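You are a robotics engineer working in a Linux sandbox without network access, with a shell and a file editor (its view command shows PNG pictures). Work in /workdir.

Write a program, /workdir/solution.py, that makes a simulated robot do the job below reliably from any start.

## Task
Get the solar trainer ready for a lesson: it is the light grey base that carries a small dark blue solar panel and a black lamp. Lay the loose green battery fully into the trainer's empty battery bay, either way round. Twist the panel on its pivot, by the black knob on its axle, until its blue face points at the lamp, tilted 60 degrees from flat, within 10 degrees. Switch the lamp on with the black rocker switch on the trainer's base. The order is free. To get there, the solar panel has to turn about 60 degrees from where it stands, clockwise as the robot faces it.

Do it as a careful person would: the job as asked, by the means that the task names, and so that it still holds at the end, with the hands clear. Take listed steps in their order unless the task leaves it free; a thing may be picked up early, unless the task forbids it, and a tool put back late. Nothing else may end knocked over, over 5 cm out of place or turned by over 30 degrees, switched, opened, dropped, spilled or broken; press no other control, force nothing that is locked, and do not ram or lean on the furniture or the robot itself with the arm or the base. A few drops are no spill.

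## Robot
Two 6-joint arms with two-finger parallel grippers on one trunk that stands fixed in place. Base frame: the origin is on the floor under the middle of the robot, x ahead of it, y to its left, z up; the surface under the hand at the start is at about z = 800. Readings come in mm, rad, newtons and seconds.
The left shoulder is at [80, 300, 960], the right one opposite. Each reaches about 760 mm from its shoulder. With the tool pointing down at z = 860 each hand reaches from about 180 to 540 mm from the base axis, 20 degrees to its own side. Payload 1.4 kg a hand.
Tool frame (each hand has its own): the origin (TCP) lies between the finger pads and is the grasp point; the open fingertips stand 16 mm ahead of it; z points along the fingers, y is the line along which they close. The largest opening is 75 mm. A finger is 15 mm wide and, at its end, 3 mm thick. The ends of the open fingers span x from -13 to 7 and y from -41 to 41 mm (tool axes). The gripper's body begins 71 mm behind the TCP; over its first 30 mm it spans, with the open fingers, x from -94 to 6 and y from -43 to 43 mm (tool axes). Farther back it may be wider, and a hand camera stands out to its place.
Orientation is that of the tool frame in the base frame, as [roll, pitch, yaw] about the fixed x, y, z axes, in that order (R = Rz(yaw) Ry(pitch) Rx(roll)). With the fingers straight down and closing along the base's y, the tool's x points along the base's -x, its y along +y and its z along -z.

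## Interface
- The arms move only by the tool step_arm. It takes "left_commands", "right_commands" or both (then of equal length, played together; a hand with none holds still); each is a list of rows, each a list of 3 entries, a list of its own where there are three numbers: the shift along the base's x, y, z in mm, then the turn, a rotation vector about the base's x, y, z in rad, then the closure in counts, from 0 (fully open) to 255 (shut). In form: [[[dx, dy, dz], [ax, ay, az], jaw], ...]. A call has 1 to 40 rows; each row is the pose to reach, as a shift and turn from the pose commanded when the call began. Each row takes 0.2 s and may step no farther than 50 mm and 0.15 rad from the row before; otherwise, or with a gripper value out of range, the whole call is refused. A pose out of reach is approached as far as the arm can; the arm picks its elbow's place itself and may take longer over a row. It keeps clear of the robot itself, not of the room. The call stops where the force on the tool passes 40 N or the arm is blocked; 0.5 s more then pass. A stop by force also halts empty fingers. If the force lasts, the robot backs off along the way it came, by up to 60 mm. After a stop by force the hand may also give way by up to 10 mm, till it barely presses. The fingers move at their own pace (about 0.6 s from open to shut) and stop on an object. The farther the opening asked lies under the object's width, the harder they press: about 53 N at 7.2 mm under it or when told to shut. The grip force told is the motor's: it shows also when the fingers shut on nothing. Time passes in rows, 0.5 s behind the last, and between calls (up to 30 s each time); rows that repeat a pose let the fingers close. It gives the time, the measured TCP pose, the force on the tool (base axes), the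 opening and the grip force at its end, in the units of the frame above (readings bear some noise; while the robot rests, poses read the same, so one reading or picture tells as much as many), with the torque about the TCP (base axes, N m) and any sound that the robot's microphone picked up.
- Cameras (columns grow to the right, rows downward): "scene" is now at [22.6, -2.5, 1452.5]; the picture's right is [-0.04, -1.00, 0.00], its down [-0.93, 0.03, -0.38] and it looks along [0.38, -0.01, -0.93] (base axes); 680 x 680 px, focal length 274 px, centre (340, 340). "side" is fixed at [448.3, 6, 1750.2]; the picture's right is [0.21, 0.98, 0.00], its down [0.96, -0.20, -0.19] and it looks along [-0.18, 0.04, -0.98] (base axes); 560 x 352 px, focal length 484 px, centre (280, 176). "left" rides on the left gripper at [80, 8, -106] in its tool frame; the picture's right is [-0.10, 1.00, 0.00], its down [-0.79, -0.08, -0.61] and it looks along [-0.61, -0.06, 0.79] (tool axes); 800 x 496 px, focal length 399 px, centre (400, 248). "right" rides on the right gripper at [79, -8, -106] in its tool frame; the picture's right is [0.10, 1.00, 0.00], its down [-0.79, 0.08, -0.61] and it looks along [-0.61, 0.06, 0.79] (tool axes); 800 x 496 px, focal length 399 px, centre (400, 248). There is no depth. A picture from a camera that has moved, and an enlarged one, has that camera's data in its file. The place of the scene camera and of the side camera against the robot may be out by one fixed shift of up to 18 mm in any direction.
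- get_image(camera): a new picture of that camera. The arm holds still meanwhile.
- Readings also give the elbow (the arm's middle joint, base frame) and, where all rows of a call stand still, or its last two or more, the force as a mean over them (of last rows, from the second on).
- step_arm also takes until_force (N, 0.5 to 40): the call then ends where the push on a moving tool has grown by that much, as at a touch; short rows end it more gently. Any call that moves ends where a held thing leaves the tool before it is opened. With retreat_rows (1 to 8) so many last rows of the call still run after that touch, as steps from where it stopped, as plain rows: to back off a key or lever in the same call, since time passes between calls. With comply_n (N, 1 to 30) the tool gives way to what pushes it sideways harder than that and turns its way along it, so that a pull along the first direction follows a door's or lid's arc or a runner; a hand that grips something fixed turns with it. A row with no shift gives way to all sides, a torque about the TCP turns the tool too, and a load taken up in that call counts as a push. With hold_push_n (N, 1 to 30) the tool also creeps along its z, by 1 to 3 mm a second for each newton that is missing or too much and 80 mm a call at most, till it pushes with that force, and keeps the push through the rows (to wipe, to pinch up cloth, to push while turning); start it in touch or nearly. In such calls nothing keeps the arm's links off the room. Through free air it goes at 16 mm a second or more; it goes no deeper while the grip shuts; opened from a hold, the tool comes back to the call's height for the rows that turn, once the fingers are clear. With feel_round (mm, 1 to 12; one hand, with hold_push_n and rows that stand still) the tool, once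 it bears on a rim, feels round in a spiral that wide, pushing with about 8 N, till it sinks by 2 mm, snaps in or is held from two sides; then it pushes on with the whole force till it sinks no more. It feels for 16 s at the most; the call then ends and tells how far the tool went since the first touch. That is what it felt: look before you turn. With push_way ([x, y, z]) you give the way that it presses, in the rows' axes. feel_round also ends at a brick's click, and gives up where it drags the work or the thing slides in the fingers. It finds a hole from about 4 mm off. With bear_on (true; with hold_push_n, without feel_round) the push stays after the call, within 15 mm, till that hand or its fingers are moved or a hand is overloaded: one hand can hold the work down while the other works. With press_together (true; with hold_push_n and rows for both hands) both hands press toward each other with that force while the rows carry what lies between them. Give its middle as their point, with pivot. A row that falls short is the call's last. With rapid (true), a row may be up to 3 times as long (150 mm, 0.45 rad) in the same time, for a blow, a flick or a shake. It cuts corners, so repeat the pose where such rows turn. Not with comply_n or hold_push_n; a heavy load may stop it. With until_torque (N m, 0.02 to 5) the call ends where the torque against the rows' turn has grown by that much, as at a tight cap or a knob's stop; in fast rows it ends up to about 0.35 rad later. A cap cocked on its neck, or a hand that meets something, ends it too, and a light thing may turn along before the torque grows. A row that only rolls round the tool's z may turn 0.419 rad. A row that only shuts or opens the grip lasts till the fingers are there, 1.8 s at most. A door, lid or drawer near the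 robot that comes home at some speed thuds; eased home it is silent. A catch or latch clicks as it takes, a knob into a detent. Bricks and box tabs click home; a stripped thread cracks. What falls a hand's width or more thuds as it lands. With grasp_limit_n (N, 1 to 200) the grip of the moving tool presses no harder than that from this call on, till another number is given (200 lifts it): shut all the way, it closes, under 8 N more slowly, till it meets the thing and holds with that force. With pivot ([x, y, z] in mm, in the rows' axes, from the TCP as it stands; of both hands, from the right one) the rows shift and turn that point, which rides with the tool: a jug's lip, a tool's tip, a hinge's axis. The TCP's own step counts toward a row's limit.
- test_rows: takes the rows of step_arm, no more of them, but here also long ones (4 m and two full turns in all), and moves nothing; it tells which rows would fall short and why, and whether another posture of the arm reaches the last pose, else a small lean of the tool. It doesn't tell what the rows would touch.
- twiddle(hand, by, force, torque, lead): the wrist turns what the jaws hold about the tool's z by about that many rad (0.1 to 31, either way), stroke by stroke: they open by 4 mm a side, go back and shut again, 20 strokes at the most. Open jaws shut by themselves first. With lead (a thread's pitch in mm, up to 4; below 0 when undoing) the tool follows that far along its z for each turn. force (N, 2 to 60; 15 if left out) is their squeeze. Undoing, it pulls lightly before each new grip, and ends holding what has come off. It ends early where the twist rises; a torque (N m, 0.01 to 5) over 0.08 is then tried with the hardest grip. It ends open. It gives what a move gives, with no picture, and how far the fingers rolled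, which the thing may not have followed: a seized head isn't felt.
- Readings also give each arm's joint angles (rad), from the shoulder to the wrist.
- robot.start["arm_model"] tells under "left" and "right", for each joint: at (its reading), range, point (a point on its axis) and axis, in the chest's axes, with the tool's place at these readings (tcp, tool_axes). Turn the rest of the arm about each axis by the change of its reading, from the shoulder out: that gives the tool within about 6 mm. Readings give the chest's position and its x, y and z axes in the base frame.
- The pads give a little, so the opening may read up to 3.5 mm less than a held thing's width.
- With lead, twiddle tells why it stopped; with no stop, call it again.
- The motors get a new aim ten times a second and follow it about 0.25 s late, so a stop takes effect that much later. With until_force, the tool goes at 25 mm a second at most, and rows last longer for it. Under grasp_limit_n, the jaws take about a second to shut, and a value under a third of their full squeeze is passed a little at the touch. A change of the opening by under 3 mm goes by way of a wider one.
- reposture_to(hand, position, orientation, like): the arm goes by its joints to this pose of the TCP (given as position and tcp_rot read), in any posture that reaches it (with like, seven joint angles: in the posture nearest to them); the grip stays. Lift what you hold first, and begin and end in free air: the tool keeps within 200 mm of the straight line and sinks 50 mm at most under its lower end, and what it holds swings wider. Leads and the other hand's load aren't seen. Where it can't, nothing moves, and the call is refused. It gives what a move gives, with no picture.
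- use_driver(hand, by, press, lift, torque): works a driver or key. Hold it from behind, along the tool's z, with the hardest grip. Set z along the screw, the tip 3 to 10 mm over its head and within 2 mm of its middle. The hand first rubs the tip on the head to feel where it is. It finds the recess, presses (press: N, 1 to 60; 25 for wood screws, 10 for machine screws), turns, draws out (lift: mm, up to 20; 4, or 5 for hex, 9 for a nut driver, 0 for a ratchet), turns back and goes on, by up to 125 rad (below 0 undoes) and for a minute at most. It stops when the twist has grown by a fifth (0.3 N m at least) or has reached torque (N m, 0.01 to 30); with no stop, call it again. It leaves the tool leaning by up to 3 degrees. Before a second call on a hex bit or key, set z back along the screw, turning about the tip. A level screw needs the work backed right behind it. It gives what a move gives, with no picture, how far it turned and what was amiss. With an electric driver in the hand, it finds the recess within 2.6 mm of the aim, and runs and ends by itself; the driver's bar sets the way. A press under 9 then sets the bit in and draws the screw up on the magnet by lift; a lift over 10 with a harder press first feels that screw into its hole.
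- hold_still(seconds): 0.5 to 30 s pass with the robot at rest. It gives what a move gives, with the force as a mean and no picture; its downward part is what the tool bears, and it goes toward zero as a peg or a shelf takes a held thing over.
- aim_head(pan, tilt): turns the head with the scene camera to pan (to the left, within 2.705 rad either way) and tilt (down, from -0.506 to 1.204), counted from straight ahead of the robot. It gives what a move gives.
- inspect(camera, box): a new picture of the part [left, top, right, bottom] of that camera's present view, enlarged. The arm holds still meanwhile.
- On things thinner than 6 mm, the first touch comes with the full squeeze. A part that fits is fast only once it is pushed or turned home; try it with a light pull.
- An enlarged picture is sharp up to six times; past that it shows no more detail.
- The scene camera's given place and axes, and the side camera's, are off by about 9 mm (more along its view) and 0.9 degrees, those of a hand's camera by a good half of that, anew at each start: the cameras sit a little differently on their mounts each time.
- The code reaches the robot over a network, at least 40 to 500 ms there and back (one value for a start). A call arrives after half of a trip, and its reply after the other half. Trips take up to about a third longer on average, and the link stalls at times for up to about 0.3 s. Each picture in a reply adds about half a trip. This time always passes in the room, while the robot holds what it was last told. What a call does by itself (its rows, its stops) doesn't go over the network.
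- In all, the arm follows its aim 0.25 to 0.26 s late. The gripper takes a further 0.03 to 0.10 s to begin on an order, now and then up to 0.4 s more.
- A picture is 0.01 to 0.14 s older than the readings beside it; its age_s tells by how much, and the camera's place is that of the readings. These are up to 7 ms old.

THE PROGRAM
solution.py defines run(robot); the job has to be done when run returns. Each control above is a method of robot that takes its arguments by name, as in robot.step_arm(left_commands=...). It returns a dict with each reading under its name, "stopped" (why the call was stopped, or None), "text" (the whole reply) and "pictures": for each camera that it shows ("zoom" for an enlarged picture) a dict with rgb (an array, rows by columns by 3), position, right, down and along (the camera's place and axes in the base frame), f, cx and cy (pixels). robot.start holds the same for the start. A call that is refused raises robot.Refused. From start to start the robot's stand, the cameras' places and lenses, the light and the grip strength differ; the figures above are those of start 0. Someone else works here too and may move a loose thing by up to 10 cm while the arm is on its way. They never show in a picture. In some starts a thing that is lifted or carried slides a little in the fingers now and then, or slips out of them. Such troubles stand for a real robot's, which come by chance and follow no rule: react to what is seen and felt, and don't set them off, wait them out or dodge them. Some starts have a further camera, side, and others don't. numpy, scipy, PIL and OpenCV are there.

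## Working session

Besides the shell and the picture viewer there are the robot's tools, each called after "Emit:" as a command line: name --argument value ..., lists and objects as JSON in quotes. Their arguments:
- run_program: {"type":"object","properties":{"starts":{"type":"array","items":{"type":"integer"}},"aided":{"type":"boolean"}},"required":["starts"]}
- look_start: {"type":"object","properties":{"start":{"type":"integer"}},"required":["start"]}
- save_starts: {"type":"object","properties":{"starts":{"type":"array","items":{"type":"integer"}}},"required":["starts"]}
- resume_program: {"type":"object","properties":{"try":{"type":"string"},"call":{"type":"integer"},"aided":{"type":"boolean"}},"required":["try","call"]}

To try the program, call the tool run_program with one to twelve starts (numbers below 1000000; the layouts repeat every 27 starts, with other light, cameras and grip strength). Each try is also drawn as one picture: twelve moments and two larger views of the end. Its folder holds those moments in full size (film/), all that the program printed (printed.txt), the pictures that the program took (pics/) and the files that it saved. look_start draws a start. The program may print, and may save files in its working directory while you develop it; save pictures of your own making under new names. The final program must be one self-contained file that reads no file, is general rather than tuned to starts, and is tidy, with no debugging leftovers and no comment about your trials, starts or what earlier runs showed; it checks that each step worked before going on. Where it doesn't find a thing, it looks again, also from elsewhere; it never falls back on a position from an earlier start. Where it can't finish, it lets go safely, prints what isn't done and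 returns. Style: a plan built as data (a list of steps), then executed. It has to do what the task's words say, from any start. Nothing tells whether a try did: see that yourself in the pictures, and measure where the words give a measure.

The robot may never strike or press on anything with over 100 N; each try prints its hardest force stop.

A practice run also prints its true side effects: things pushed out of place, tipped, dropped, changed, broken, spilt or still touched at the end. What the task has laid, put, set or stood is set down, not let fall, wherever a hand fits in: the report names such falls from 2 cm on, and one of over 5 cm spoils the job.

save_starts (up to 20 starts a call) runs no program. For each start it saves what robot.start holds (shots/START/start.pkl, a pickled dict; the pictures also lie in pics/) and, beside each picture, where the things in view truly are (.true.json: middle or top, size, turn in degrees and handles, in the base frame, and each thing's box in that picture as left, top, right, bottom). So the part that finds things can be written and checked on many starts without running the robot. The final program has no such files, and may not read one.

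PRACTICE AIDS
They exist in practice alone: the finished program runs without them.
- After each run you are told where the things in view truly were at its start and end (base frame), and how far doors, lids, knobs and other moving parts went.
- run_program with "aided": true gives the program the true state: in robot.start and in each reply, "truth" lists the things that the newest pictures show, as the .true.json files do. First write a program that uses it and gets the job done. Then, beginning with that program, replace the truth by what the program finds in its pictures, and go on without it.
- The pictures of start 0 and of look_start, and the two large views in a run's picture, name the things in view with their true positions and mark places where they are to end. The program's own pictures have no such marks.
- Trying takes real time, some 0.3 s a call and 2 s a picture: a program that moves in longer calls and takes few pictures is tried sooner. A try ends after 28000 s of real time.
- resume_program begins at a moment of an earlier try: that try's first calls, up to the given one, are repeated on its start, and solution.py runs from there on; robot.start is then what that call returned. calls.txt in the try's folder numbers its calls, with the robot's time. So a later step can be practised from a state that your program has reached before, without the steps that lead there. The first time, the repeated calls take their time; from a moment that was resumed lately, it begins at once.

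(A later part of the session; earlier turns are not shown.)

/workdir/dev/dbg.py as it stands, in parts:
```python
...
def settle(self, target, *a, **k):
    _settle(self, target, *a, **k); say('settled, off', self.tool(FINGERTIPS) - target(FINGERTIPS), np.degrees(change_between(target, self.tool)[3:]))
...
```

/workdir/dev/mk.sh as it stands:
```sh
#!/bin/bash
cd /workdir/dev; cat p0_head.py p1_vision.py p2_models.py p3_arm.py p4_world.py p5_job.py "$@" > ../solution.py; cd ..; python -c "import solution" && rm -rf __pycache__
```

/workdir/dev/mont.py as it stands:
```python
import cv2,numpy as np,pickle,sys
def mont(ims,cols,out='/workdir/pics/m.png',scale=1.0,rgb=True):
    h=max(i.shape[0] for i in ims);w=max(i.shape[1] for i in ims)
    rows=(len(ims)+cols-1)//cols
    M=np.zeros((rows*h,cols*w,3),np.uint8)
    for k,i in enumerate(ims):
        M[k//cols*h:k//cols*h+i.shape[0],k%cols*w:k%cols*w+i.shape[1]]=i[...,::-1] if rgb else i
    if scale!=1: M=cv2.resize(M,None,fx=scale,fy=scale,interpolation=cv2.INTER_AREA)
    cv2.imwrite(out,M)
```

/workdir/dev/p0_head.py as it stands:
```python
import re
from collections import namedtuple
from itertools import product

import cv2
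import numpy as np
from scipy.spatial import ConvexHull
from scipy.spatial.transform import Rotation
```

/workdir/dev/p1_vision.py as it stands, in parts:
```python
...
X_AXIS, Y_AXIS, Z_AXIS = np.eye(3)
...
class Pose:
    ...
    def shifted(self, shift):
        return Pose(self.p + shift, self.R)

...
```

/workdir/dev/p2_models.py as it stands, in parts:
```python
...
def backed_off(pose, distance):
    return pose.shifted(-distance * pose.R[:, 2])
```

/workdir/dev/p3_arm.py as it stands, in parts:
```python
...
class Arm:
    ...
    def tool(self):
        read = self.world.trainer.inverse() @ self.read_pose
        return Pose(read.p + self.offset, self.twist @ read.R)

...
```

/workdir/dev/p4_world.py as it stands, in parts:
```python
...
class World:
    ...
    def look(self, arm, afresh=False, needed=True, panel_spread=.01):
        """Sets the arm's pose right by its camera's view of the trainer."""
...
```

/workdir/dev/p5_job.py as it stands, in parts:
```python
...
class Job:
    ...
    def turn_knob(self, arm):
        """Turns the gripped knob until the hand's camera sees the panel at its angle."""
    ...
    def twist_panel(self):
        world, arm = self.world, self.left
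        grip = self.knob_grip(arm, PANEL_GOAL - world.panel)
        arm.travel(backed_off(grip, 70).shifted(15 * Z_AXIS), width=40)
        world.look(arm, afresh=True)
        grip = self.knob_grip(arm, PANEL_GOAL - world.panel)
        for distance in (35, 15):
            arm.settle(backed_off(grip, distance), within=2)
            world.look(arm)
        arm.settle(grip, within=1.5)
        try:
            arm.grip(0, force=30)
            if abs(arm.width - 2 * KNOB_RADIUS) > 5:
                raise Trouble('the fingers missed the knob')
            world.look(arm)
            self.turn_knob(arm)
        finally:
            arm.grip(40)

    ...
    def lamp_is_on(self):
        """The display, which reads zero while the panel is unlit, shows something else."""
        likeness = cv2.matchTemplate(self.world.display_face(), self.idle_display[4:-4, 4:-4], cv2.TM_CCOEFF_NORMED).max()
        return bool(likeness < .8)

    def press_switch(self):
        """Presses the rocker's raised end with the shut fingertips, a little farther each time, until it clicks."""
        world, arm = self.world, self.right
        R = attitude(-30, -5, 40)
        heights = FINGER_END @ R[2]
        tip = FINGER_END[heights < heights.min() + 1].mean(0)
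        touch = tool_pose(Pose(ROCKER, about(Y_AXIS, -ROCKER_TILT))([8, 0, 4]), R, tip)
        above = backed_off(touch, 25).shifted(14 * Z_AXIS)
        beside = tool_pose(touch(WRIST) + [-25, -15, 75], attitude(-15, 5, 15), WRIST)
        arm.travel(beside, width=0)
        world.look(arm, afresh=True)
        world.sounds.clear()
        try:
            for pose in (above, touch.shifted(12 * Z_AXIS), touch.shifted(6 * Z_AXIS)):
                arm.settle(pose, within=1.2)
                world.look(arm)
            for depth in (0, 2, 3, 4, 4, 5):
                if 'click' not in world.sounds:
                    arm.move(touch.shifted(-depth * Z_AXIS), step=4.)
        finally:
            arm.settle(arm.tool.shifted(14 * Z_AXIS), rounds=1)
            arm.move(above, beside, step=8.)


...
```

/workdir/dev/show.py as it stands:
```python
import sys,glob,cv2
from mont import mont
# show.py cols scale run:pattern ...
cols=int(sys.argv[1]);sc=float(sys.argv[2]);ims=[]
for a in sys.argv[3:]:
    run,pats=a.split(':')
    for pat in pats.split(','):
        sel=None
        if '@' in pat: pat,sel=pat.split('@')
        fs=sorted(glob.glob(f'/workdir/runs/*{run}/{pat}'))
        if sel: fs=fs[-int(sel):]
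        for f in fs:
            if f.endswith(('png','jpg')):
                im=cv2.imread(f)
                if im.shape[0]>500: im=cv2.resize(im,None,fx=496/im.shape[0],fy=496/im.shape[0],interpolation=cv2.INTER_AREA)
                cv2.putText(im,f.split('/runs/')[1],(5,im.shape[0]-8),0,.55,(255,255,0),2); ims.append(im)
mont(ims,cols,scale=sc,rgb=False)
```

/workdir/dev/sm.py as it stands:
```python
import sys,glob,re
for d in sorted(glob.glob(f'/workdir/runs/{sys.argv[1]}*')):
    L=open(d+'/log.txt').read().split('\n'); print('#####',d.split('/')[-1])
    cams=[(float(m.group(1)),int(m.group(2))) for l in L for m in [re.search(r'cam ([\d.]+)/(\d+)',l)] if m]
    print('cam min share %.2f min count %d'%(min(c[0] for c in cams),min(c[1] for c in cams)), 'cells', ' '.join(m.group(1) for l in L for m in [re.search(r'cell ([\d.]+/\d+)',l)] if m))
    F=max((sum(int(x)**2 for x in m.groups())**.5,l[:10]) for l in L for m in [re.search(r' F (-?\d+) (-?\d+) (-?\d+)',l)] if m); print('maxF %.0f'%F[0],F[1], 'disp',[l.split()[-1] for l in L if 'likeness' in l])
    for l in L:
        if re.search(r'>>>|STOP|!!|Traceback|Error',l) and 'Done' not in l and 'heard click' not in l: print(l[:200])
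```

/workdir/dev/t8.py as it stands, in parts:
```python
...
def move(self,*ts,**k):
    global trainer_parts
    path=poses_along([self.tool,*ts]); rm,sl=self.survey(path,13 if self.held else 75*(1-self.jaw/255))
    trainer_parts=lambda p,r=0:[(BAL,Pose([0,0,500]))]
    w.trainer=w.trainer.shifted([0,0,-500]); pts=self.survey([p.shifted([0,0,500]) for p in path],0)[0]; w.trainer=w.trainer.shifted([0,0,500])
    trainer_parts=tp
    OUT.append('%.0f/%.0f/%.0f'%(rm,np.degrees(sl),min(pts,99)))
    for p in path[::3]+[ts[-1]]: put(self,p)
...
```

```bash
cd /workdir/dev; sed -i 's/likeness < .8)/likeness < .87)/' p5_job.py; awk '/== put_cell/,0' ../runs/010_start0/log.txt | cut -c1-130; grep -h "cell 0\." ../runs/010_start[23]/log.txt | cut -c1-130 | awk 'NR%16==0||NR%16>11'; grep cam ../runs/010_start2/log.txt | awk '{print $1,$4}' | tr '\n' ' '
```

```text
[45 75s] == put_cell_in_bay
[46 81s]    l 23 [ -8.2 219.2  39.2] tip [-126.7  -45.8   60.8] F 2 -2 -1 w 12.6
[47 81s] cam 0.91/243 [-2.4 -4.3  5.3] [-0.6  0.9  0.2] panel 60.2
[48 81s] cell 0.85/57 [-131.6  -50.6   65.3] yaw 1.3 tilt -14.0 true [-131.  -51.   64.] -88.0 76
[49 84s]    l 6 [ 6.3  7.7 -9.5] tip [-124.   -43.5   60.8] F -1 0 2 w 12.6
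[49 84s] settled, off [-0.3 -0.4  3.9] [-0.4 -0.4 -0. ]
[50 84s] cam 0.88/227 [-0.2 -0.1  0.3] [-0.1  0.   0. ] panel 60.2
[51 84s] cell 0.85/58 [-125.6  -43.4   61.7] yaw 0.2 tilt -13.0 true [-124.  -44.   60.] -90.0 77
[52 89s]    l 18 [87.5 -0.5 -2.4] tip [-38.9 -42.7  55.8] F -4 0 -1 w 12.6
[53 90s]    l 4 [ 2.2 -0.8  0.8] tip [-36.9 -43.4  56.4] F -4 1 0 w 12.6
[53 90s] settled, off [-0.3 -0.1 -0.5] [-0.1 -0.1 -0.1]
[54 90s] cam 0.82/307 [-0.  -1.5  0.5] [-0.2 -0.   0.1] panel 60.2
[55 90s] cell 0.78/52 [-38.3 -44.9  57.7] yaw -0.2 tilt -13.7 true [-37. -45.  57.] -90.0 76
[56 93s]    l 5 [ 0.   2.6 -9.4] tip [-34.3 -44.1  51.7] F -1 -2 1 w 12.6
[57 94s]    l 4 [-2.3 -1.   1.7] tip [-37.4 -43.5  48.8] F 3 -1 0 w 12.6
[58 96s]    l 4 [1.  0.8 1. ] tip [-36.6 -42.5  47.9] F 2 -2 0 w 12.6
[58 96s] settled, off [-0.   0.7 -2. ] [ 0.1  0.2 -0.1]
[59 96s] cam 0.82/280 [-0.3 -0.1 -0.1] [-0.   0.1 -0. ] panel 60.2
[60 96s] cell 0.79/53 [-38.3 -42.5  48.2] yaw -0.1 tilt -13.6 true [-37. -43.  47.] -90.0 76
[61 98s]    l 5 [-1.1 -0.6 -9.5] tip [-36.8 -43.8  44.8] F -1 0 1 w 12.6
[61 98s] settled, off [-0.1 -0.6  0.9] [-0.2 -0.2 -0.2]
[62 98s] cam 0.83/281 [0.7 0.6 0.3] [-0.  -0.   0.1] panel 60.2
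[63 98s] cell 0.82/55 [-37.5 -42.8  45.9] yaw -0.2 tilt -13.2 true [-36. -43.  45.] -90.0 77
[64 100s]    l 5 [6.9 1.4 0.4] tip [-31.7 -42.6  43.2] F -5 1 1 w 12.6
[64 100s] settled, off [-1.2  0.6 -0.7] [ 0.2  0.1 -0.1]
[65 100s] cam 0.83/289 [-0.3 -0.5 -0.1] [-0.2  0.  -0.1] panel 60.2
[66 100s] cell 0.82/55 [-33.5 -43.4  43.9] yaw -0.2 tilt -13.5 true [-32. -44.  43.] -90.0 77
[67 103s]    l 4 [0. 0. 0.] tip [-30.5 -46.   44.4] F 0 0 0 w 19.7
[67 103s] grip (20,) 19.7 0.0 tip [-31.5 -46.1  44.2]
[67 103s] == clear_hands
[68 106s]    l 9 [-10.2  11.1  37. ] tip [-44.  -32.8  71.6] F 0 -1 -2 w 19.7
[69 111s]    l 21 [-135.9  263.5   82.4] tip [-176.8  234.5  158. ] F -1 0 -1 w 19.7
[70 111s] cam 0.98/798 [ 0.1 -0.  -0. ] [ 0.  0. -0.] panel 60.2
[72 111s] cell 0.60/85 [-23.6 -43.9  37. ] yaw -179.6 tilt 0.5 true [-34. -43.  37.] -90.0 90
[72 111s] cell 0.95/135 [-33.9 -43.9  37. ] yaw -0.2 tilt 1.2 true [-34. -43.  37.] -90.0 90
[73 111s] cam 0.98/800 [ 0. -0. -0.] [ 0. -0.  0.] panel 60.2
[74 111s] display likeness 0.997
[75 119s]    r 25 [202.  304.  -60.2] tip [   3.6 -200.4   80.9] F -5 -3 0 w 0.0
[76 119s] cam 0.99/189 [ 6.9 -3.8  1.4] [-3.2  2.8 -1.2] panel 60.2
[77 124s]    r 18 [36.1 81.6  2.4] tip [  44.2 -126.4   83.6] F 0 -1 2 w 0.0
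[78 126s]    r 5 [-4.9  1.6 -7. ] tip [  38.1 -125.8   74.9] F -4 -2 1 w 0.0
[79 127s]    r 4 [1.4 0.1 1.5] tip [  39.1 -125.1   76.7] F -4 -2 0 w 0.0
[79 127s] settled, off [-0.4  0.6  0.3] [ 0.1  0.2 -0.1]
[80 127s] cam 0.94/187 [ 5.4  2.5 -7.2] [ 0.   0.6 -0.6] panel 60.2
[81 130s]    r 7 [  2.6  16.  -12.5] tip [  44.1 -105.3   58.5] F -2 -1 1 w 0.0
[82 131s]    r 4 [ 2.  -5.1  1.7] tip [  46.1 -107.8   58.4] F -1 0 0 w 0.0
[83 133s]    r 4 [-0.7 -2.9 -4.1] tip [  46.2 -108.6   58. ] F 1 1 1 w 0.0
[83 133s] settled, off [0.6 2.2 2.7] [ 0.1 -0.3  0.4]
[84 133s] cam 0.98/245 [-1.5  1.  -1.2] [ 0.3 -0.2  0.4] panel 60.2
[85 135s]    r 6 [  0.1  -4.5 -12.8] tip [  44.7 -112.6   43.8] F -3 0 2 w 0.0
[86 136s]    r 5 [-0.8  3.5  9.9] tip [  43.1 -112.4   44.5] F -3 -1 0 w 0.0
[87 138s]    r 5 [4.  1.5 5.5] tip [  46.4 -111.2   47.8] F 0 0 -1 w 0.0
[87 138s] settled, off [ 0.8 -0.4 -1.5] [-0.1 -0.3  0.1]
[88 138s] cam 0.96/219 [ 0.1 -0.7 -0.1] [ 0.   0.1 -0. ] panel 60.2
[89 140s]    r 5 [-0.8  1.1 -4.2] tip [  47.4 -111.3   47.9] F -1 1 0 w 0.0
[90 142s]    r 5 [-1.8  0.6 -6.6] tip [  48.  -110.3   48. ] F 1 -1 1 w 0.0
[91 144s]    r 5 [-2.3 -0.4 -7.6] tip [  47.3 -109.6   43.2] F 1 1 3 w 0.0
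[92 145s]    r 5 [-1.6 -1.1 -3.8] tip [  46.7 -109.    42.5] F 1 0 2 w 0.0
[93 147s]    r 4 [-1.1 -1.7 -3.1] tip [  47.2 -109.8   42.3] F -1 -1 2 w 0.0
[94 148s]   !! heard click
[94 148s]    r 5 [-1.6 -0.9 -3.9] tip [  46.5 -108.9   40.1] F -2 -2 4 w 0.0
[95 151s]    r 8 [ 3.5  1.4 24.3] tip [  42.5 -111.1   42. ] F 0 0 -1 w 0.0
[95 151s] settled, off [ -4.   -2.2 -12.1] [-0.7  1.8 -0.1]
[96 155s]    r 18 [-41.2 -84.   36.3] tip [  -1.6 -201.3   74.1] F 3 1 -2 w 0.0
[96 155s] == clear_hands
[97 158s]    r 9 [-4.3 -9.4 38.6] tip [  -6.7 -210.4  111. ] F 0 0 -2 w 0.0
[98 163s]    r 23 [-193.8 -293.2   27.4] tip [-195.9 -504.9  146.7] F -1 0 -1 w 0.0
[99 163s] cam 0.99/809 [ 0.   0.2 -0.2] [ 0. -0. -0.] panel 60.2
[100 163s] display likeness 0.691
[101 163s] cam 0.99/807 [-0.  0. -0.] [-0. -0. -0.] panel 60.2
[101 163s] panel 60.3 60.0
[102 163s] cam 0.99/808 [ 0.1 -0.2 -0.1] [0. 0. 0.] panel 60.3
[104 163s] cell 0.63/89 [-23.7 -43.8  37. ] yaw 179.8 tilt -2.0 true [-34. -43.  37.] -90.0 90
[104 163s] cell 0.96/136 [-33.7 -43.7  37. ] yaw -0.3 tilt 1.7 true [-34. -43.  37.] -90.0 90
[105 163s] cam 0.99/808 [-0.  0.  0.] [-0. -0. -0.] panel 60.3
[106 163s] display likeness 0.691
[106 163s] >>> Done: the panel faces the lamp at 60 degrees; the green battery lies in its bay; the lamp is on
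[64 93s] cell 0.82/58 [-33.5 -43.2  45.1] yaw -0.2 tilt -13.7 true [-32. -43.  44.] -89.0 77
[70 104s] cell 0.62/87 [-23.6 -43.8  37. ] yaw -179.8 tilt -0.3 true [-34. -43.  37.] -90.0 90
[70 104s] cell 0.96/135 [-33.7 -43.8  37. ] yaw -0.3 tilt 0.8 true [-34. -43.  37.] -90.0 90
[100 150s] cell 0.63/88 [-23.7 -43.7  37. ] yaw 179.7 tilt -2.5 true [-34. -43.  37.] -90.0 90
[100 150s] cell 0.98/137 [-33.6 -43.7  37. ] yaw -0.4 tilt 0.7 true [-34. -43.  37.] -90.0 90
[66 98s] cell 0.86/60 [-33.5 -43.8  43.9] yaw -0.0 tilt -13.9 true [-32. -44.  43.] -90.0 76
[72 108s] cell 0.63/89 [-23.4 -43.6  37. ] yaw -179.6 tilt -0.4 true [-34. -43.  37.] -90.0 90
[72 108s] cell 0.99/138 [-33.6 -43.6  37. ] yaw -0.2 tilt 1.4 true [-34. -43.  37.] -90.0 90
[103 156s] cell 0.64/90 [-23.5 -43.5  37. ] yaw 179.9 tilt -1.8 true [-34. -43.  37.] -90.0 90
[103 156s] cell 0.96/135 [-33.6 -43.5  37. ] yaw -0.3 tilt 1.2 true [-34. -43.  37.] -90.0 90
[7 0.99/803 [8 0.99/802 [10 0.99/802 [12 0.94/154 [14 0.68/117 [16 0.65/110 [21 0.62/96 [23 0.94/311 [25 0.94/354 [29 0.99/809 [30 0.99/809 [34 0.90/259 [48 0.90/223 [51 0.84/211 [54 0.84/308 [57 0.77/277 [60 0.78/274 [63 0.77/278 [68 0.99/810 [71 0.99/812 [74 0.99/180 [78 0.95/205 [82 0.98/240 [85 0.99/230 [95 0.99/810 [97 0.99/811 [98 0.99/811 [101 0.99/812 
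```

```bash
cd /workdir/dev; python show.py 2 0.9 '010_start2:ov_012*,ov_014*,ov_021*,ov_085*'; sed -n '/^\[11 /,/^\[24 /p' ../runs/010_start2/log.txt | cut -c1-120
```

```text
[11 16s]    l 24 [ 270.  -114.   -20.3] tip [ 26.8 107.3 140.1] F -6 -2 -1 w 39.7
[12 16s] cam 0.94/154 [21.8  3.   1.9] [ 0.6  2.5 -0.6] panel 0.1
[13 20s]    l 12 [  9.1 -14.4 -47.5] tip [52.2 89.1 91.7] F -6 -4 0 w 39.7
[13 20s] settled, off [ 1.3 -1.1 -0.2] [0.1 0.2 0.8]
[14 20s] cam 0.68/117 [ 1.3 -2.8 -0.1] [-0.  -0.6 -0.1] panel 0.1
[15 23s]    l 7 [  0.9 -17.6  -8.6] tip [55.4 71.2 85.6] F -6 -2 2 w 39.7
[15 23s] settled, off [ 0.5 -0.4 -0.2] [-0.2 -0.2 -0.2]
[16 23s] cam 0.65/110 [ 0.3  2.4 -0.2] [ 0.  -0.1  0.3] panel 0.1
[17 26s]    l 6 [  1.9 -16.9  -1.6] tip [57.5 56.8 74.2] F 5 4 -2 w 39.7
[18 27s]    l 5 [1.5 2.7 7.7] tip [57.  58.  78.4] F 0 -1 -2 w 39.7
[19 28s]    l 4 [-0.1 -1.4  2.4] tip [58.9 57.8 84.5] F 6 2 -1 w 39.7
[19 28s] settled, off [0.8 0.2 3.3] [-0.  -0.4 -0. ]
[20 31s]    l 4 [0. 0. 0.] tip [59.  58.  83.1] F 6 4 0 w 22.9
[20 31s] grip (0,) 22.9 31.0 tip [58.  57.8 83. ]
[21 31s] cam 0.62/96 [-0.  -0.1 -1.9] [ 0.1 -0.  -0.1] panel 0.1
[22 36s]    l 17 [-0.  -3.8  5. ] tip [63.1 57.4 79. ] F -5 -2 -5 w 22.9
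[23 36s] cam 0.94/311 [-3.4  1.2  2.5] [ 0.6  0.6 -0.3] panel 41.5
[24 38s]    l 10 [-0.  -2.7  1.2] tip [59.1 57.3 78.9] F -7 -1 -6 w 22.9
```

View /workdir/pics/m.png

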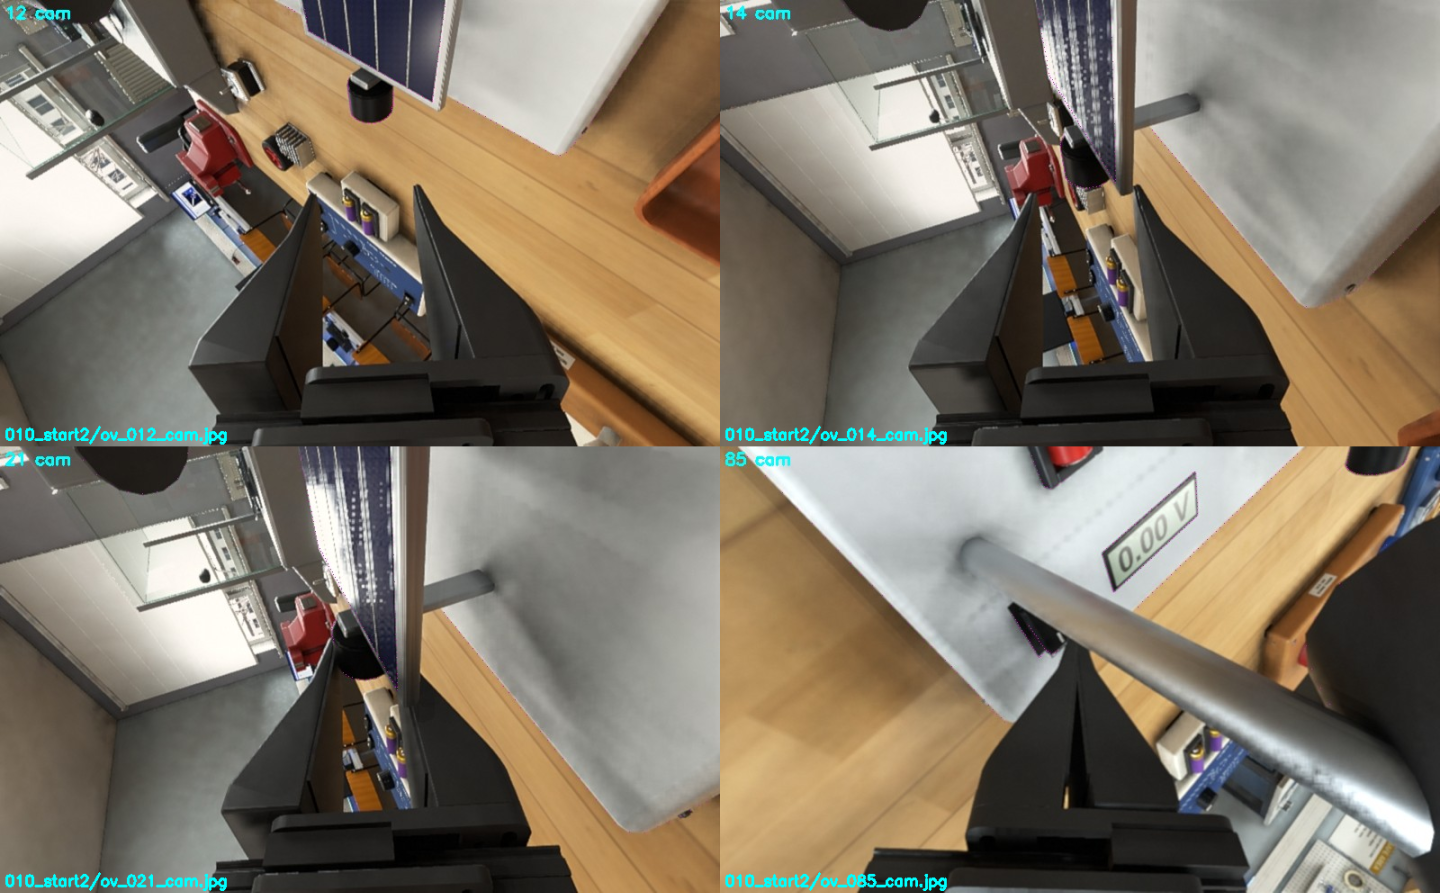

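```bash
cd /workdir/dev; python - <<'E'
s=open('p5_job.py').read()
s=s.replace("""            arm.settle(backed_off(grip, distance), within=2)
            world.look(arm)
""","""            arm.settle(backed_off(grip, distance), within=2)
            world.look(arm, needed=False)
""").replace("""            world.look(arm)
            self.turn_knob(arm)""","""            world.look(arm, needed=False)
            self.turn_knob(arm)""")
s=s.replace("""        world.sounds.clear()
        try:
""","""        world.sounds.clear()
        pushed = 0
        try:
""").replace("""            for depth in (0, 2, 3, 4, 4, 5):
                if 'click' not in world.sounds:
                    arm.move(touch.shifted(-depth * Z_AXIS), step=4.)
        finally:
            arm.settle(arm.tool.shifted(14 * Z_AXIS), rounds=1)
            arm.move(above, beside, step=8.)
""","""            while 'click' not in world.sounds and pushed < 44 and arm.tool.p[2] > touch.p[2] - 8:
                arm.move(arm.tool.shifted(-4 * Z_AXIS))
                pushed += 4
        finally:
            arm.move(arm.tool.shifted((pushed + 14) * Z_AXIS), step=8.)
            arm.move(above, beside, step=8.)
""")
open('p5_job.py','w').write(s)
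E
./mk.sh dbg.py
```

```text
(no output)
```

Emit:
run_program --starts '[4,5,6,7,8,9]' --aided true

```text
start 4: the program ran to its end; ended at 192 s after 107 calls; force stops 0; side effects: none; picture: runs/011_start4/film.png
truly, at the start (base frame, mm): green cell middle [385.0, -80.0, 807.0], turned -90.0 degrees; solar trainer right cell bay top [465.0, 137.0, 830.0], turned 90.0 degrees; solar panel middle [495.0, 240.0, 882.0], turned to 0.0 degrees (shut 0.0, open 80.0); solar trainer lamp switch middle [539.0, 70.0, 835.0], turned to -7.0 degrees (shut -7.0, open 7.0); distance sensor middle [478.0, 408.0, 811.0], turned 89.0 degrees; solar trainer middle [500.0, 180.0, 896.0], turned 90.0 degrees; servo middle [481.0, 476.0, 825.0], turned 92.0 degrees; red cell middle [465.0, 103.0, 837.0], turned -90.0 degrees; rover kit tray middle [490.0, 520.0, 815.0], turned 90.0 degrees; motor driver module middle [468.0, 540.0, 809.0], turned 91.0 degrees; robot wheel middle [542.0, 504.0, 816.0], turned 89.0 degrees; small motor middle [554.0, 564.0, 812.0], turned 90.0 degrees; small motor middle [553.0, 603.0, 812.0], turned 90.0 degrees; balance pan middle [679.0, -280.0, 893.0], turned 90.0 degrees; lab balance side door middle [680.0, -179.0, 992.0], slid to 0.0 (shut 0.0, open 108.0); purple cell middle [817.0, 174.0, 837.0], turned -90.0 degrees
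truly, at the end (base frame, mm): green cell middle [466.0, 137.0, 837.0], turned -90.0 degrees; solar trainer right cell bay top [465.0, 137.0, 830.0], turned 90.0 degrees; solar panel middle [495.0, 240.0, 882.0], turned to 59.3 degrees (shut 0.0, open 80.0); solar trainer lamp switch middle [539.0, 70.0, 835.0], turned to 7.0 degrees (shut -7.0, open 7.0); distance sensor middle [478.0, 408.0, 811.0], turned 89.0 degrees; servo middle [481.0, 476.0, 825.0], turned 92.0 degrees; motor driver module middle [468.0, 540.0, 809.0], turned 91.0 degrees; solar trainer middle [500.0, 180.0, 896.0], turned 90.0 degrees; rover kit tray middle [490.0, 520.0, 815.0], turned 90.0 degrees; red cell middle [465.0, 103.0, 837.0], turned -90.0 degrees; robot wheel middle [542.0, 504.0, 816.0], turned 89.0 degrees; small motor middle [554.0, 564.0, 812.0], turned 90.0 degrees; small motor middle [553.0, 603.0, 812.0], turned 90.0 degrees; balance pan middle [679.0, -280.0, 893.0], turned 90.0 degrees
truly, parts that move: solar panel turns from 0 (shut) to 80 (open) degrees: 0 at the start, 0 to 59.3 on the way, 59.3 at the end; solar trainer lamp switch turns from -7 (shut) to 7 (open) degrees: -7 at the start, -7 to 7 on the way, 7 at the end; lab balance side door slides from 0 (shut) to 108 (open) mm: 0 at the start, 0 to 0 on the way, 0 at the end; dynamo crank turns from 0 (shut) to 360 (open) degrees: 0 at the start, 0 to 0 on the way, 0 at the end; logic trainer a switch turns from -7 (shut) to 7 (open) degrees: -7 at the start, -7 to -7 on the way, -7 at the end
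Done: the panel faces the lamp at 60 degrees; the green battery lies in its bay; the lamp is on

start 5: the program ran to its end; ended at 198 s after 123 calls; force stops 0; side effects: none; picture: runs/011_start5/film.png
truly, at the start (base frame, mm): green cell middle [385.0, -130.0, 807.0], turned -90.0 degrees; solar trainer right cell bay top [465.0, 87.0, 830.0], turned 90.0 degrees; solar panel middle [495.0, 190.0, 882.0], turned to 0.0 degrees (shut 0.0, open 80.0); solar trainer lamp switch middle [539.0, 20.0, 835.0], turned to -7.0 degrees (shut -7.0, open 7.0); distance sensor middle [478.0, 358.0, 811.0], turned 89.0 degrees; servo middle [481.0, 426.0, 825.0], turned 92.0 degrees; rover kit tray middle [490.0, 470.0, 815.0], turned 90.0 degrees; solar trainer middle [500.0, 130.0, 896.0], turned 90.0 degrees; motor driver module middle [468.0, 490.0, 809.0], turned 91.0 degrees; robot wheel middle [542.0, 454.0, 816.0], turned 89.0 degrees; red cell middle [465.0, 53.0, 837.0], turned -90.0 degrees; small motor middle [554.0, 514.0, 812.0], turned 90.0 degrees; small motor middle [553.0, 553.0, 812.0], turned 90.0 degrees; balance pan middle [679.0, -330.0, 893.0], turned 90.0 degrees; lab balance side door middle [680.0, -229.0, 992.0], slid to 0.0 (shut 0.0, open 108.0)
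truly, at the end (base frame, mm): green cell middle [466.0, 87.0, 837.0], turned -94.0 degrees; solar trainer right cell bay top [465.0, 87.0, 830.0], turned 90.0 degrees; solar panel middle [494.0, 190.0, 882.0], turned to 59.7 degrees (shut 0.0, open 80.0); solar trainer lamp switch middle [539.0, 20.0, 835.0], turned to 6.9 degrees (shut -7.0, open 7.0); servo middle [481.0, 426.0, 825.0], turned 92.0 degrees; distance sensor middle [478.0, 358.0, 811.0], turned 89.0 degrees; motor driver module middle [468.0, 490.0, 809.0], turned 91.0 degrees; rover kit tray middle [490.0, 470.0, 815.0], turned 90.0 degrees; robot wheel middle [542.0, 454.0, 816.0], turned 89.0 degrees; small motor middle [554.0, 514.0, 812.0], turned 90.0 degrees; small motor middle [553.0, 553.0, 812.0], turned 90.0 degrees; solar trainer middle [500.0, 130.0, 896.0], turned 90.0 degrees; red cell middle [465.0, 53.0, 837.0], turned -90.0 degrees; balance pan middle [679.0, -330.0, 893.0], turned 90.0 degrees
truly, parts that move: solar panel turns from 0 (shut) to 80 (open) degrees: 0 at the start, 0 to 60.2 on the way, 59.7 at the end; solar trainer lamp switch turns from -7 (shut) to 7 (open) degrees: -7 at the start, -7 to 7 on the way, 6.9 at the end; lab balance side door slides from 0 (shut) to 108 (open) mm: 0 at the start, 0 to 0 on the way, 0 at the end; dynamo crank turns from 0 (shut) to 360 (open) degrees: 0 at the start, 0 to 0 on the way, 0 at the end; logic trainer power switch turns from -7 (shut) to 7 (open) degrees: -7 at the start, -7 to -7 on the way, -7 at the end; logic trainer a switch turns from -7 (shut) to 7 (open) degrees: -7 at the start, -7 to -7 on the way, -7 at the end
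twist panel: the left camera does not make out the trainer
Done: the panel faces the lamp at 60 degrees; the green battery lies in its bay; the lamp is on

start 6: the program ran to its end; ended at 241 s after 138 calls; force stops 0; side effects: none; picture: runs/011_start6/film.png
truly, at the start (base frame, mm): green cell middle [335.0, -130.0, 807.0], turned -90.0 degrees; solar trainer right cell bay top [415.0, 87.0, 830.0], turned 90.0 degrees; solar panel middle [445.0, 190.0, 882.0], turned to 0.0 degrees (shut 0.0, open 80.0); solar trainer lamp switch middle [489.0, 20.0, 835.0], turned to -7.0 degrees (shut -7.0, open 7.0); distance sensor middle [428.0, 358.0, 811.0], turned 89.0 degrees; servo middle [431.0, 426.0, 825.0], turned 92.0 degrees; rover kit tray middle [440.0, 470.0, 815.0], turned 90.0 degrees; robot wheel middle [492.0, 454.0, 816.0], turned 89.0 degrees; solar trainer middle [450.0, 130.0, 896.0], turned 90.0 degrees; motor driver module middle [418.0, 490.0, 809.0], turned 91.0 degrees; small motor middle [504.0, 514.0, 812.0], turned 90.0 degrees; red cell middle [415.0, 53.0, 837.0], turned -90.0 degrees; small motor middle [503.0, 553.0, 812.0], turned 90.0 degrees; balance pan middle [628.0, -330.0, 893.0], turned 90.0 degrees; lab balance side door middle [630.0, -229.0, 992.0], slid to 0.0 (shut 0.0, open 108.0); purple cell middle [767.0, 124.0, 837.0], turned -90.0 degrees
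truly, at the end (base frame, mm): green cell middle [417.0, 85.0, 837.0], turned -90.0 degrees; solar trainer right cell bay top [415.0, 87.0, 830.0], turned 90.0 degrees; solar panel middle [445.0, 190.0, 882.0], turned to 56.6 degrees (shut 0.0, open 80.0); solar trainer lamp switch middle [489.0, 20.0, 835.0], turned to 7.0 degrees (shut -7.0, open 7.0); distance sensor middle [428.0, 358.0, 811.0], turned 89.0 degrees; servo middle [431.0, 426.0, 825.0], turned 92.0 degrees; motor driver module middle [418.0, 490.0, 809.0], turned 91.0 degrees; rover kit tray middle [440.0, 470.0, 815.0], turned 90.0 degrees; robot wheel middle [492.0, 454.0, 816.0], turned 89.0 degrees; solar trainer middle [450.0, 130.0, 896.0], turned 90.0 degrees; red cell middle [415.0, 53.0, 837.0], turned -90.0 degrees; balance pan middle [628.0, -330.0, 893.0], turned 90.0 degrees; lab balance side door middle [630.0, -229.0, 992.0], slid to 0.0 (shut 0.0, open 108.0)
truly, parts that move: solar panel turns from 0 (shut) to 80 (open) degrees: 0 at the start, 0 to 67.5 on the way, 56.6 at the end; solar trainer lamp switch turns from -7 (shut) to 7 (open) degrees: -7 at the start, -7 to 7 on the way, 7 at the end; lab balance side door slides from 0 (shut) to 108 (open) mm: 0 at the start, 0 to 0 on the way, 0 at the end; dynamo crank turns from 0 (shut) to 360 (open) degrees: 0 at the start, 0 to 0 on the way, 0 at the end
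twist panel: the left arm has no clear way
twist panel: the left arm has no clear way
twist panel: the left arm has no clear way
Done: the panel faces the lamp at 60 degrees; the green battery lies in its bay; the lamp is on

start 7: the program ran to its end; ended at 172 s after 109 calls; force stops 0; side effects: none; picture: runs/011_start7/film.png
truly, at the start (base frame, mm): green cell middle [385.0, -80.0, 807.0], turned -90.0 degrees; solar trainer right cell bay top [465.0, 137.0, 830.0], turned 90.0 degrees; solar panel middle [495.0, 240.0, 882.0], turned to 0.0 degrees (shut 0.0, open 80.0); solar trainer lamp switch middle [539.0, 70.0, 835.0], turned to -7.0 degrees (shut -7.0, open 7.0); distance sensor middle [478.0, 408.0, 811.0], turned 89.0 degrees; solar trainer middle [500.0, 180.0, 896.0], turned 90.0 degrees; servo middle [481.0, 476.0, 825.0], turned 92.0 degrees; red cell middle [465.0, 103.0, 837.0], turned -90.0 degrees; rover kit tray middle [490.0, 520.0, 815.0], turned 90.0 degrees; motor driver module middle [468.0, 540.0, 809.0], turned 91.0 degrees; robot wheel middle [542.0, 504.0, 816.0], turned 89.0 degrees; small motor middle [554.0, 564.0, 812.0], turned 90.0 degrees; small motor middle [553.0, 603.0, 812.0], turned 90.0 degrees; lab balance side door middle [680.0, -179.0, 992.0], slid to 0.0 (shut 0.0, open 108.0); purple cell middle [817.0, 174.0, 837.0], turned -90.0 degrees
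truly, at the end (base frame, mm): green cell middle [466.0, 139.0, 837.0], turned -90.0 degrees; solar trainer right cell bay top [465.0, 137.0, 830.0], turned 90.0 degrees; solar panel middle [495.0, 240.0, 882.0], turned to 60.3 degrees (shut 0.0, open 80.0); solar trainer lamp switch middle [539.0, 70.0, 835.0], turned to 7.0 degrees (shut -7.0, open 7.0); distance sensor middle [478.0, 408.0, 811.0], turned 89.0 degrees; servo middle [481.0, 476.0, 825.0], turned 92.0 degrees; rover kit tray middle [490.0, 520.0, 815.0], turned 90.0 degrees; solar trainer middle [500.0, 180.0, 896.0], turned 90.0 degrees; red cell middle [465.0, 103.0, 837.0], turned -90.0 degrees; robot wheel middle [542.0, 504.0, 816.0], turned 89.0 degrees; small motor middle [554.0, 564.0, 812.0], turned 90.0 degrees; small motor middle [553.0, 603.0, 812.0], turned 90.0 degrees
truly, parts that move: solar panel turns from 0 (shut) to 80 (open) degrees: 0 at the start, 0 to 60.3 on the way, 60.3 at the end; solar trainer lamp switch turns from -7 (shut) to 7 (open) degrees: -7 at the start, -7 to 7 on the way, 7 at the end; lab balance side door slides from 0 (shut) to 108 (open) mm: 0 at the start, 0 to 0 on the way, 0 at the end; dynamo crank turns from 0 (shut) to 360 (open) degrees: 0 at the start, 0 to 0 on the way, 0 at the end; logic trainer power switch turns from -7 (shut) to 7 (open) degrees: -7 at the start, -7 to -7 on the way, -7 at the end; logic trainer a switch turns from -7 (shut) to 7 (open) degrees: -7 at the start, -7 to -7 on the way, -7 at the end
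Done: the panel faces the lamp at 60 degrees; the green battery lies in its bay; the lamp is on

start 8: the program ran to its end; ended at 161 s after 105 calls; force stops 0; side effects: none; picture: runs/011_start8/film.png
truly, at the start (base frame, mm): green cell middle [385.0, -130.0, 807.0], turned -90.0 degrees; solar trainer right cell bay top [465.0, 87.0, 830.0], turned 90.0 degrees; solar panel middle [495.0, 190.0, 882.0], turned to 0.0 degrees (shut 0.0, open 80.0); solar trainer lamp switch middle [539.0, 20.0, 835.0], turned to -7.0 degrees (shut -7.0, open 7.0); distance sensor middle [478.0, 358.0, 811.0], turned 89.0 degrees; servo middle [481.0, 426.0, 825.0], turned 92.0 degrees; rover kit tray middle [490.0, 470.0, 815.0], turned 90.0 degrees; solar trainer middle [500.0, 130.0, 896.0], turned 90.0 degrees; motor driver module middle [468.0, 490.0, 809.0], turned 91.0 degrees; robot wheel middle [542.0, 454.0, 816.0], turned 89.0 degrees; red cell middle [465.0, 53.0, 837.0], turned -90.0 degrees; small motor middle [554.0, 514.0, 812.0], turned 90.0 degrees; small motor middle [553.0, 553.0, 812.0], turned 90.0 degrees; lab balance side door middle [680.0, -229.0, 992.0], slid to 0.0 (shut 0.0, open 108.0)
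truly, at the end (base frame, mm): green cell middle [467.0, 86.0, 837.0], turned -90.0 degrees; solar trainer right cell bay top [465.0, 87.0, 830.0], turned 90.0 degrees; solar panel middle [495.0, 190.0, 882.0], turned to 60.5 degrees (shut 0.0, open 80.0); solar trainer lamp switch middle [539.0, 20.0, 835.0], turned to 7.0 degrees (shut -7.0, open 7.0); distance sensor middle [478.0, 358.0, 811.0], turned 89.0 degrees; servo middle [481.0, 426.0, 825.0], turned 92.0 degrees; motor driver module middle [468.0, 490.0, 809.0], turned 91.0 degrees; rover kit tray middle [490.0, 470.0, 815.0], turned 90.0 degrees; robot wheel middle [542.0, 454.0, 816.0], turned 89.0 degrees; solar trainer middle [500.0, 130.0, 896.0], turned 90.0 degrees; small motor middle [554.0, 514.0, 812.0], turned 90.0 degrees; small motor middle [553.0, 553.0, 812.0], turned 90.0 degrees; red cell middle [465.0, 53.0, 837.0], turned -90.0 degrees
truly, parts that move: solar panel turns from 0 (shut) to 80 (open) degrees: 0 at the start, 0 to 60.5 on the way, 60.5 at the end; solar trainer lamp switch turns from -7 (shut) to 7 (open) degrees: -7 at the start, -7 to 7 on the way, 7 at the end; lab balance side door slides from 0 (shut) to 108 (open) mm: 0 at the start, 0 to 0 on the way, 0 at the end; dynamo crank turns from 0 (shut) to 360 (open) degrees: 0 at the start, 0 to 0 on the way, 0 at the end; logic trainer power switch turns from -7 (shut) to 7 (open) degrees: -7 at the start, -7 to -7 on the way, -7 at the end
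Done: the panel faces the lamp at 60 degrees; the green battery lies in its bay; the lamp is on

start 9: the program ran to its end; ended at 155 s after 107 calls; force stops 0; side effects: none; picture: runs/011_start9/film.png
truly, at the start (base frame, mm): green cell middle [335.0, -130.0, 807.0], turned -90.0 degrees; solar trainer right cell bay top [415.0, 87.0, 830.0], turned 90.0 degrees; solar panel middle [445.0, 190.0, 882.0], turned to 0.0 degrees (shut 0.0, open 80.0); solar trainer lamp switch middle [489.0, 20.0, 835.0], turned to -7.0 degrees (shut -7.0, open 7.0); distance sensor middle [428.0, 358.0, 811.0], turned 89.0 degrees; servo middle [431.0, 426.0, 825.0], turned 92.0 degrees; solar trainer middle [450.0, 130.0, 896.0], turned 90.0 degrees; rover kit tray middle [440.0, 470.0, 815.0], turned 90.0 degrees; robot wheel middle [492.0, 454.0, 816.0], turned 89.0 degrees; motor driver module middle [418.0, 490.0, 809.0], turned 91.0 degrees; small motor middle [504.0, 514.0, 812.0], turned 90.0 degrees; red cell middle [415.0, 53.0, 837.0], turned -90.0 degrees; small motor middle [503.0, 553.0, 812.0], turned 90.0 degrees; balance pan middle [628.0, -330.0, 893.0], turned 90.0 degrees; lab balance side door middle [630.0, -229.0, 992.0], slid to 0.0 (shut 0.0, open 108.0); purple cell middle [767.0, 124.0, 837.0], turned -90.0 degrees
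truly, at the end (base frame, mm): green cell middle [417.0, 85.0, 837.0], turned -90.0 degrees; solar trainer right cell bay top [415.0, 87.0, 830.0], turned 90.0 degrees; solar panel middle [445.0, 190.0, 882.0], turned to 59.6 degrees (shut 0.0, open 80.0); solar trainer lamp switch middle [489.0, 20.0, 835.0], turned to 7.0 degrees (shut -7.0, open 7.0); servo middle [431.0, 426.0, 825.0], turned 92.0 degrees; distance sensor middle [428.0, 358.0, 811.0], turned 89.0 degrees; motor driver module middle [418.0, 490.0, 809.0], turned 91.0 degrees; rover kit tray middle [440.0, 470.0, 815.0], turned 90.0 degrees; robot wheel middle [492.0, 454.0, 816.0], turned 89.0 degrees; solar trainer middle [450.0, 130.0, 896.0], turned 90.0 degrees; balance pan middle [628.0, -330.0, 893.0], turned 90.0 degrees; red cell middle [415.0, 53.0, 837.0], turned -90.0 degrees; lab balance side door middle [630.0, -229.0, 992.0], slid to 0.0 (shut 0.0, open 108.0)
truly, parts that move: solar panel turns from 0 (shut) to 80 (open) degrees: 0 at the start, 0 to 59.6 on the way, 59.6 at the end; solar trainer lamp switch turns from -7 (shut) to 7 (open) degrees: -7 at the start, -7 to 7 on the way, 7 at the end; lab balance side door slides from 0 (shut) to 108 (open) mm: 0 at the start, 0 to 0 on the way, 0 at the end; dynamo crank turns from 0 (shut) to 360 (open) degrees: 0 at the start, 0 to 0 on the way, 0 at the end; lab balance tare button slides from 0 (shut) to 2 (open) mm: -0 at the start, -0 to -0 on the way, -0 at the end
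Done: the panel faces the lamp at 60 degrees; the green battery lies in its bay; the lamp is on
```

```bash
cd /workdir/dev; python sm.py 011 | cut -c1-260; awk '/^\[(1[0-9]|2[0-9]|3[0-9]|4[0-9]|5[0-9]|6[0-6]) /' ../runs/011_start6/log.txt | grep -v "settled\|cell 0" | cut -c1-110 | head -60
```

```text
##### 011_start4
cam min share 0.78 min count 150 cells 0.66/94 0.96/135 0.94/131 0.87/118 0.72/98 0.82/55 0.84/57 0.85/58 0.80/56 0.86/60 0.88/60 0.87/58 0.65/92 0.96/136 0.65/92 0.97/138
maxF 12 [80 146s]  disp ['1.000', '0.995', '0.677', '0.678']
##### 011_start5
cam min share 0.44 min count 96 cells 0.57/81 0.88/125 0.92/125 0.90/122 0.54/74 0.77/54 0.80/56 0.79/55 0.82/58 0.81/57 0.79/56 0.83/57 0.80/56 0.83/59 0.58/83 0.93/132 0.61/87 0.93/132
maxF 11 [81 133s]  disp ['1.000', '0.990', '0.680', '0.680']
[12 18s] >>> twist panel: the left camera does not make out the trainer
##### 011_start6
cam min share 0.57 min count 92 cells 0.54/77 0.89/127 0.93/130 0.94/128 0.66/90 0.85/58 0.86/57 0.83/55 0.87/59 0.85/58 0.88/60 0.87/59 0.64/89 0.95/133 0.64/89 0.96/134 0.64/89 0.96/135
maxF 8 [130 231s] disp ['1.000', '0.999', '0.842', '0.841', '0.681']
[10 9s] >>> twist panel: the left arm has no clear way
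[11 9s] >>> twist panel: the left arm has no clear way
[12 9s] >>> twist panel: the left arm has no clear way
##### 011_start7
cam min share 0.80 min count 122 cells 0.66/94 0.96/135 0.93/130 0.94/128 0.82/112 0.87/62 0.82/58 0.82/58 0.85/60 0.85/60 0.87/62 0.87/62 0.63/89 0.98/139 0.64/91 0.98/139
maxF 9 [88 142s]  disp ['1.000', '0.996', '0.670', '0.671']
##### 011_start8
cam min share 0.56 min count 89 cells 0.51/72 0.89/127 0.94/128 0.86/117 0.51/69 0.74/51 0.84/57 0.78/54 0.78/54 0.81/56 0.83/57 0.80/55 0.61/86 0.94/132 0.62/87 0.92/131
maxF 8 [85 134s]  disp ['1.000', '0.994', '0.676', '0.676']
##### 011_start9
cam min share 0.80 min count 122 cells 0.58/82 0.96/136 0.96/133 0.94/128 0.81/110 0.85/58 0.78/53 0.78/53 0.81/56 0.84/58 0.84/59 0.84/58 0.63/89 0.95/135 0.63/90 0.96/136
maxF 9 [27 42s]   disp ['1.000', '0.997', '0.698', '0.698']
[10 9s] cam 0.95/770 [-0.  0.  0.] [-0. -0.  0.] panel 0.0
[10 9s] panel 0.2 0.0
[10 9s] >>> twist panel: the left arm has no clear way
[10 9s] == clear_hands
[11 9s] cam 0.96/780 [-0.  -0.1  0.1] [0. 0. 0.] panel 0.2
[11 9s] panel 0.2 0.0
[11 9s] >>> twist panel: the left arm has no clear way
[11 9s] == clear_hands
[12 9s] cam 0.95/775 [ 0.  -0.1  0. ] [0. 0. 0.] panel 0.2
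[12 9s] panel 0.2 0.0
[12 9s] >>> twist panel: the left arm has no clear way
[12 9s] == clear_hands
[13 9s] cam 0.95/775 [-0.  0. -0.] [-0. -0. -0.] panel 0.2
[13 9s] panel 0.2 0.0
[14 9s] cam 0.95/778 [ 0. -0.  0.] [0. 0. 0.] panel 0.2
[17 25s]    l 28 [  65.7 -475.  -109.5] tip [-118.7 -262.6   49.4] F -3 5 0 w 28.5
[18 25s] cam 0.89/245 [ 4.9 16.5 -2.7] [-0.8  0.3  1.1] panel 0.2
[20 29s]    l 8 [ -4.  -17.7 -23.1] tip [-116.6 -261.7   22.6] F -2 7 0 w 28.5
[21 31s]    l 4 [3.7 0.7 4.4] tip [-113.9 -262.7   24. ] F 0 -1 0 w 28.5
[23 34s]    l 7 [ -6.5   1.4 -17. ] tip [-118.2 -260.2   13. ] F -1 2 1 w 28.5
[24 35s]    l 4 [ 1.  -0.3  1.2] tip [-118.8 -259.3   11.6] F -3 6 0 w 28.5
[26 38s]    l 5 [-0.3 -1.8 -7.4] tip [-118.1 -262.2    8.8] F -1 2 2 w 28.5
[27 39s]    l 4 [1.1 0.9 2.6] tip [-117.5 -262.     8.9] F -2 2 0 w 28.5
[28 42s]    l 4 [0. 0. 0.] tip [-117.6 -262.2    8.8] F -2 2 2 w 12.7
[28 42s] grip (0,) 12.7 29.8 tip [-118.5 -262.2    8.4]
[29 44s]    l 8 [-1.2 -1.9 25.2] tip [-119.9 -260.4   20.2] F 2 -3 0 w 12.7
[30 44s] == put_cell_in_bay
[31 50s]    l 23 [ -9.1 220.9  35.4] tip [-127.5  -45.    61.7] F 2 -3 -1 w 12.7
[32 50s] cam 0.91/219 [-0.7 -3.8  3.8] [ 0.4 -0.2  0.8] panel 0.2
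[34 53s]    l 5 [ 3.4  3.  -5.1] tip [-128.   -42.3   61.5] F -3 1 -1 w 12.7
[35 55s]    l 4 [ 3.1 -1.3 -3.3] tip [-125.8  -43.2   57.2] F -3 2 1 w 12.7
[36 55s] cam 0.89/193 [0.2 1.4 0.5] [-0.1  0.  -0.1] panel 0.2
[38 60s]    l 18 [86.1  0.3  0.6] tip [-37.8 -43.8  59.6] F -4 1 -1 w 12.7
[39 60s] cam 0.92/314 [0.1 1.3 0.6] [-0.1  0.2 -0.1] panel 0.2
[41 64s]    l 5 [ 1.3 -2.6 -6.6] tip [-33.6 -45.3  54.5] F 2 0 1 w 12.7
[42 66s]    l 5 [-2.2  4.4 -4.9] tip [-36.3 -42.6  49.4] F 2 -1 0 w 12.7
[43 66s] cam 0.78/253 [0.7 1.4 0.1] [-0.2  0.   0.1] panel 0.2
[45 70s]    l 5 [-3.2 -3.4 -9.5] tip [-37.4 -43.5  44.5] F 0 1 1 w 12.7
[46 70s] cam 0.70/196 [ 0.7  0.5 -0.2] [ 0.  0. -0.] panel 0.2
[48 74s]    l 5 [6.5 0.7 2.3] tip [-35.  -42.5  43.7] F -5 1 0 w 12.7
[49 75s]    l 4 [5.4 0.6 1.4] tip [-31.  -41.8  43.6] F -4 1 0 w 12.7
[50 75s] cam 0.73/212 [-1.  -0.9  0.2] [-0.1  0.  -0.3] panel 0.2
[52 79s]    l 4 [0. 0. 0.] tip [-28.3 -44.9  46.1] F -1 -1 1 w 19.9
[52 79s] grip (20,) 19.9 0.0 tip [-29.3 -45.   45.9]
[52 79s] == clear_hands
[53 82s]    l 12 [-15.   16.6  55.7] tip [-45.3 -27.1  90.8] F 0 -1 -2 w 19.9
[54 88s]    l 21 [-138.2  236.9   63.1] tip [-179.7  211.5  158.3] F 1 -2 -2 w 19.9
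[55 88s] cam 0.95/773 [ 0.   0.  -0.1] [ 0. -0. -0.] panel 0.2
[58 88s] cam 0.95/777 [ 0.  -0.   0.1] [0. 0. 0.] panel 0.2
[59 88s] display likeness 0.999
[60 97s]    r 25 [207.7 325.3 -62.4] tip [   1.5 -201.6   80.8] F -6 -2 -1 w 0.0
[61 97s] cam 0.98/210 [14.  14.   1.8] [-2.9  2.7 -0.1] panel 0.2
[62 101s]    r 15 [28.1 62.4 -0.1] tip [  40.8 -124.7   71.4] F 3 2 0 w 0.0
[63 103s]    r 5 [-0.4 -0.8  6.3] tip [  39.2 -124.2   73.6] F 3 3 -2 w 0.0
[64 104s]    r 4 [ 0.3 -1.5  2.8] tip [  38.  -126.8   74.8] F 0 0 -2 w 0.0
[65 104s] cam 0.97/207 [ 2.   3.2 -6.7] [0.4 0.6 0.1] panel 0.2
[66 107s]    r 7 [  6.4  14.5 -18. ] tip [  48.1 -108.6   62.1] F -4 -3 1 w 0.0
```

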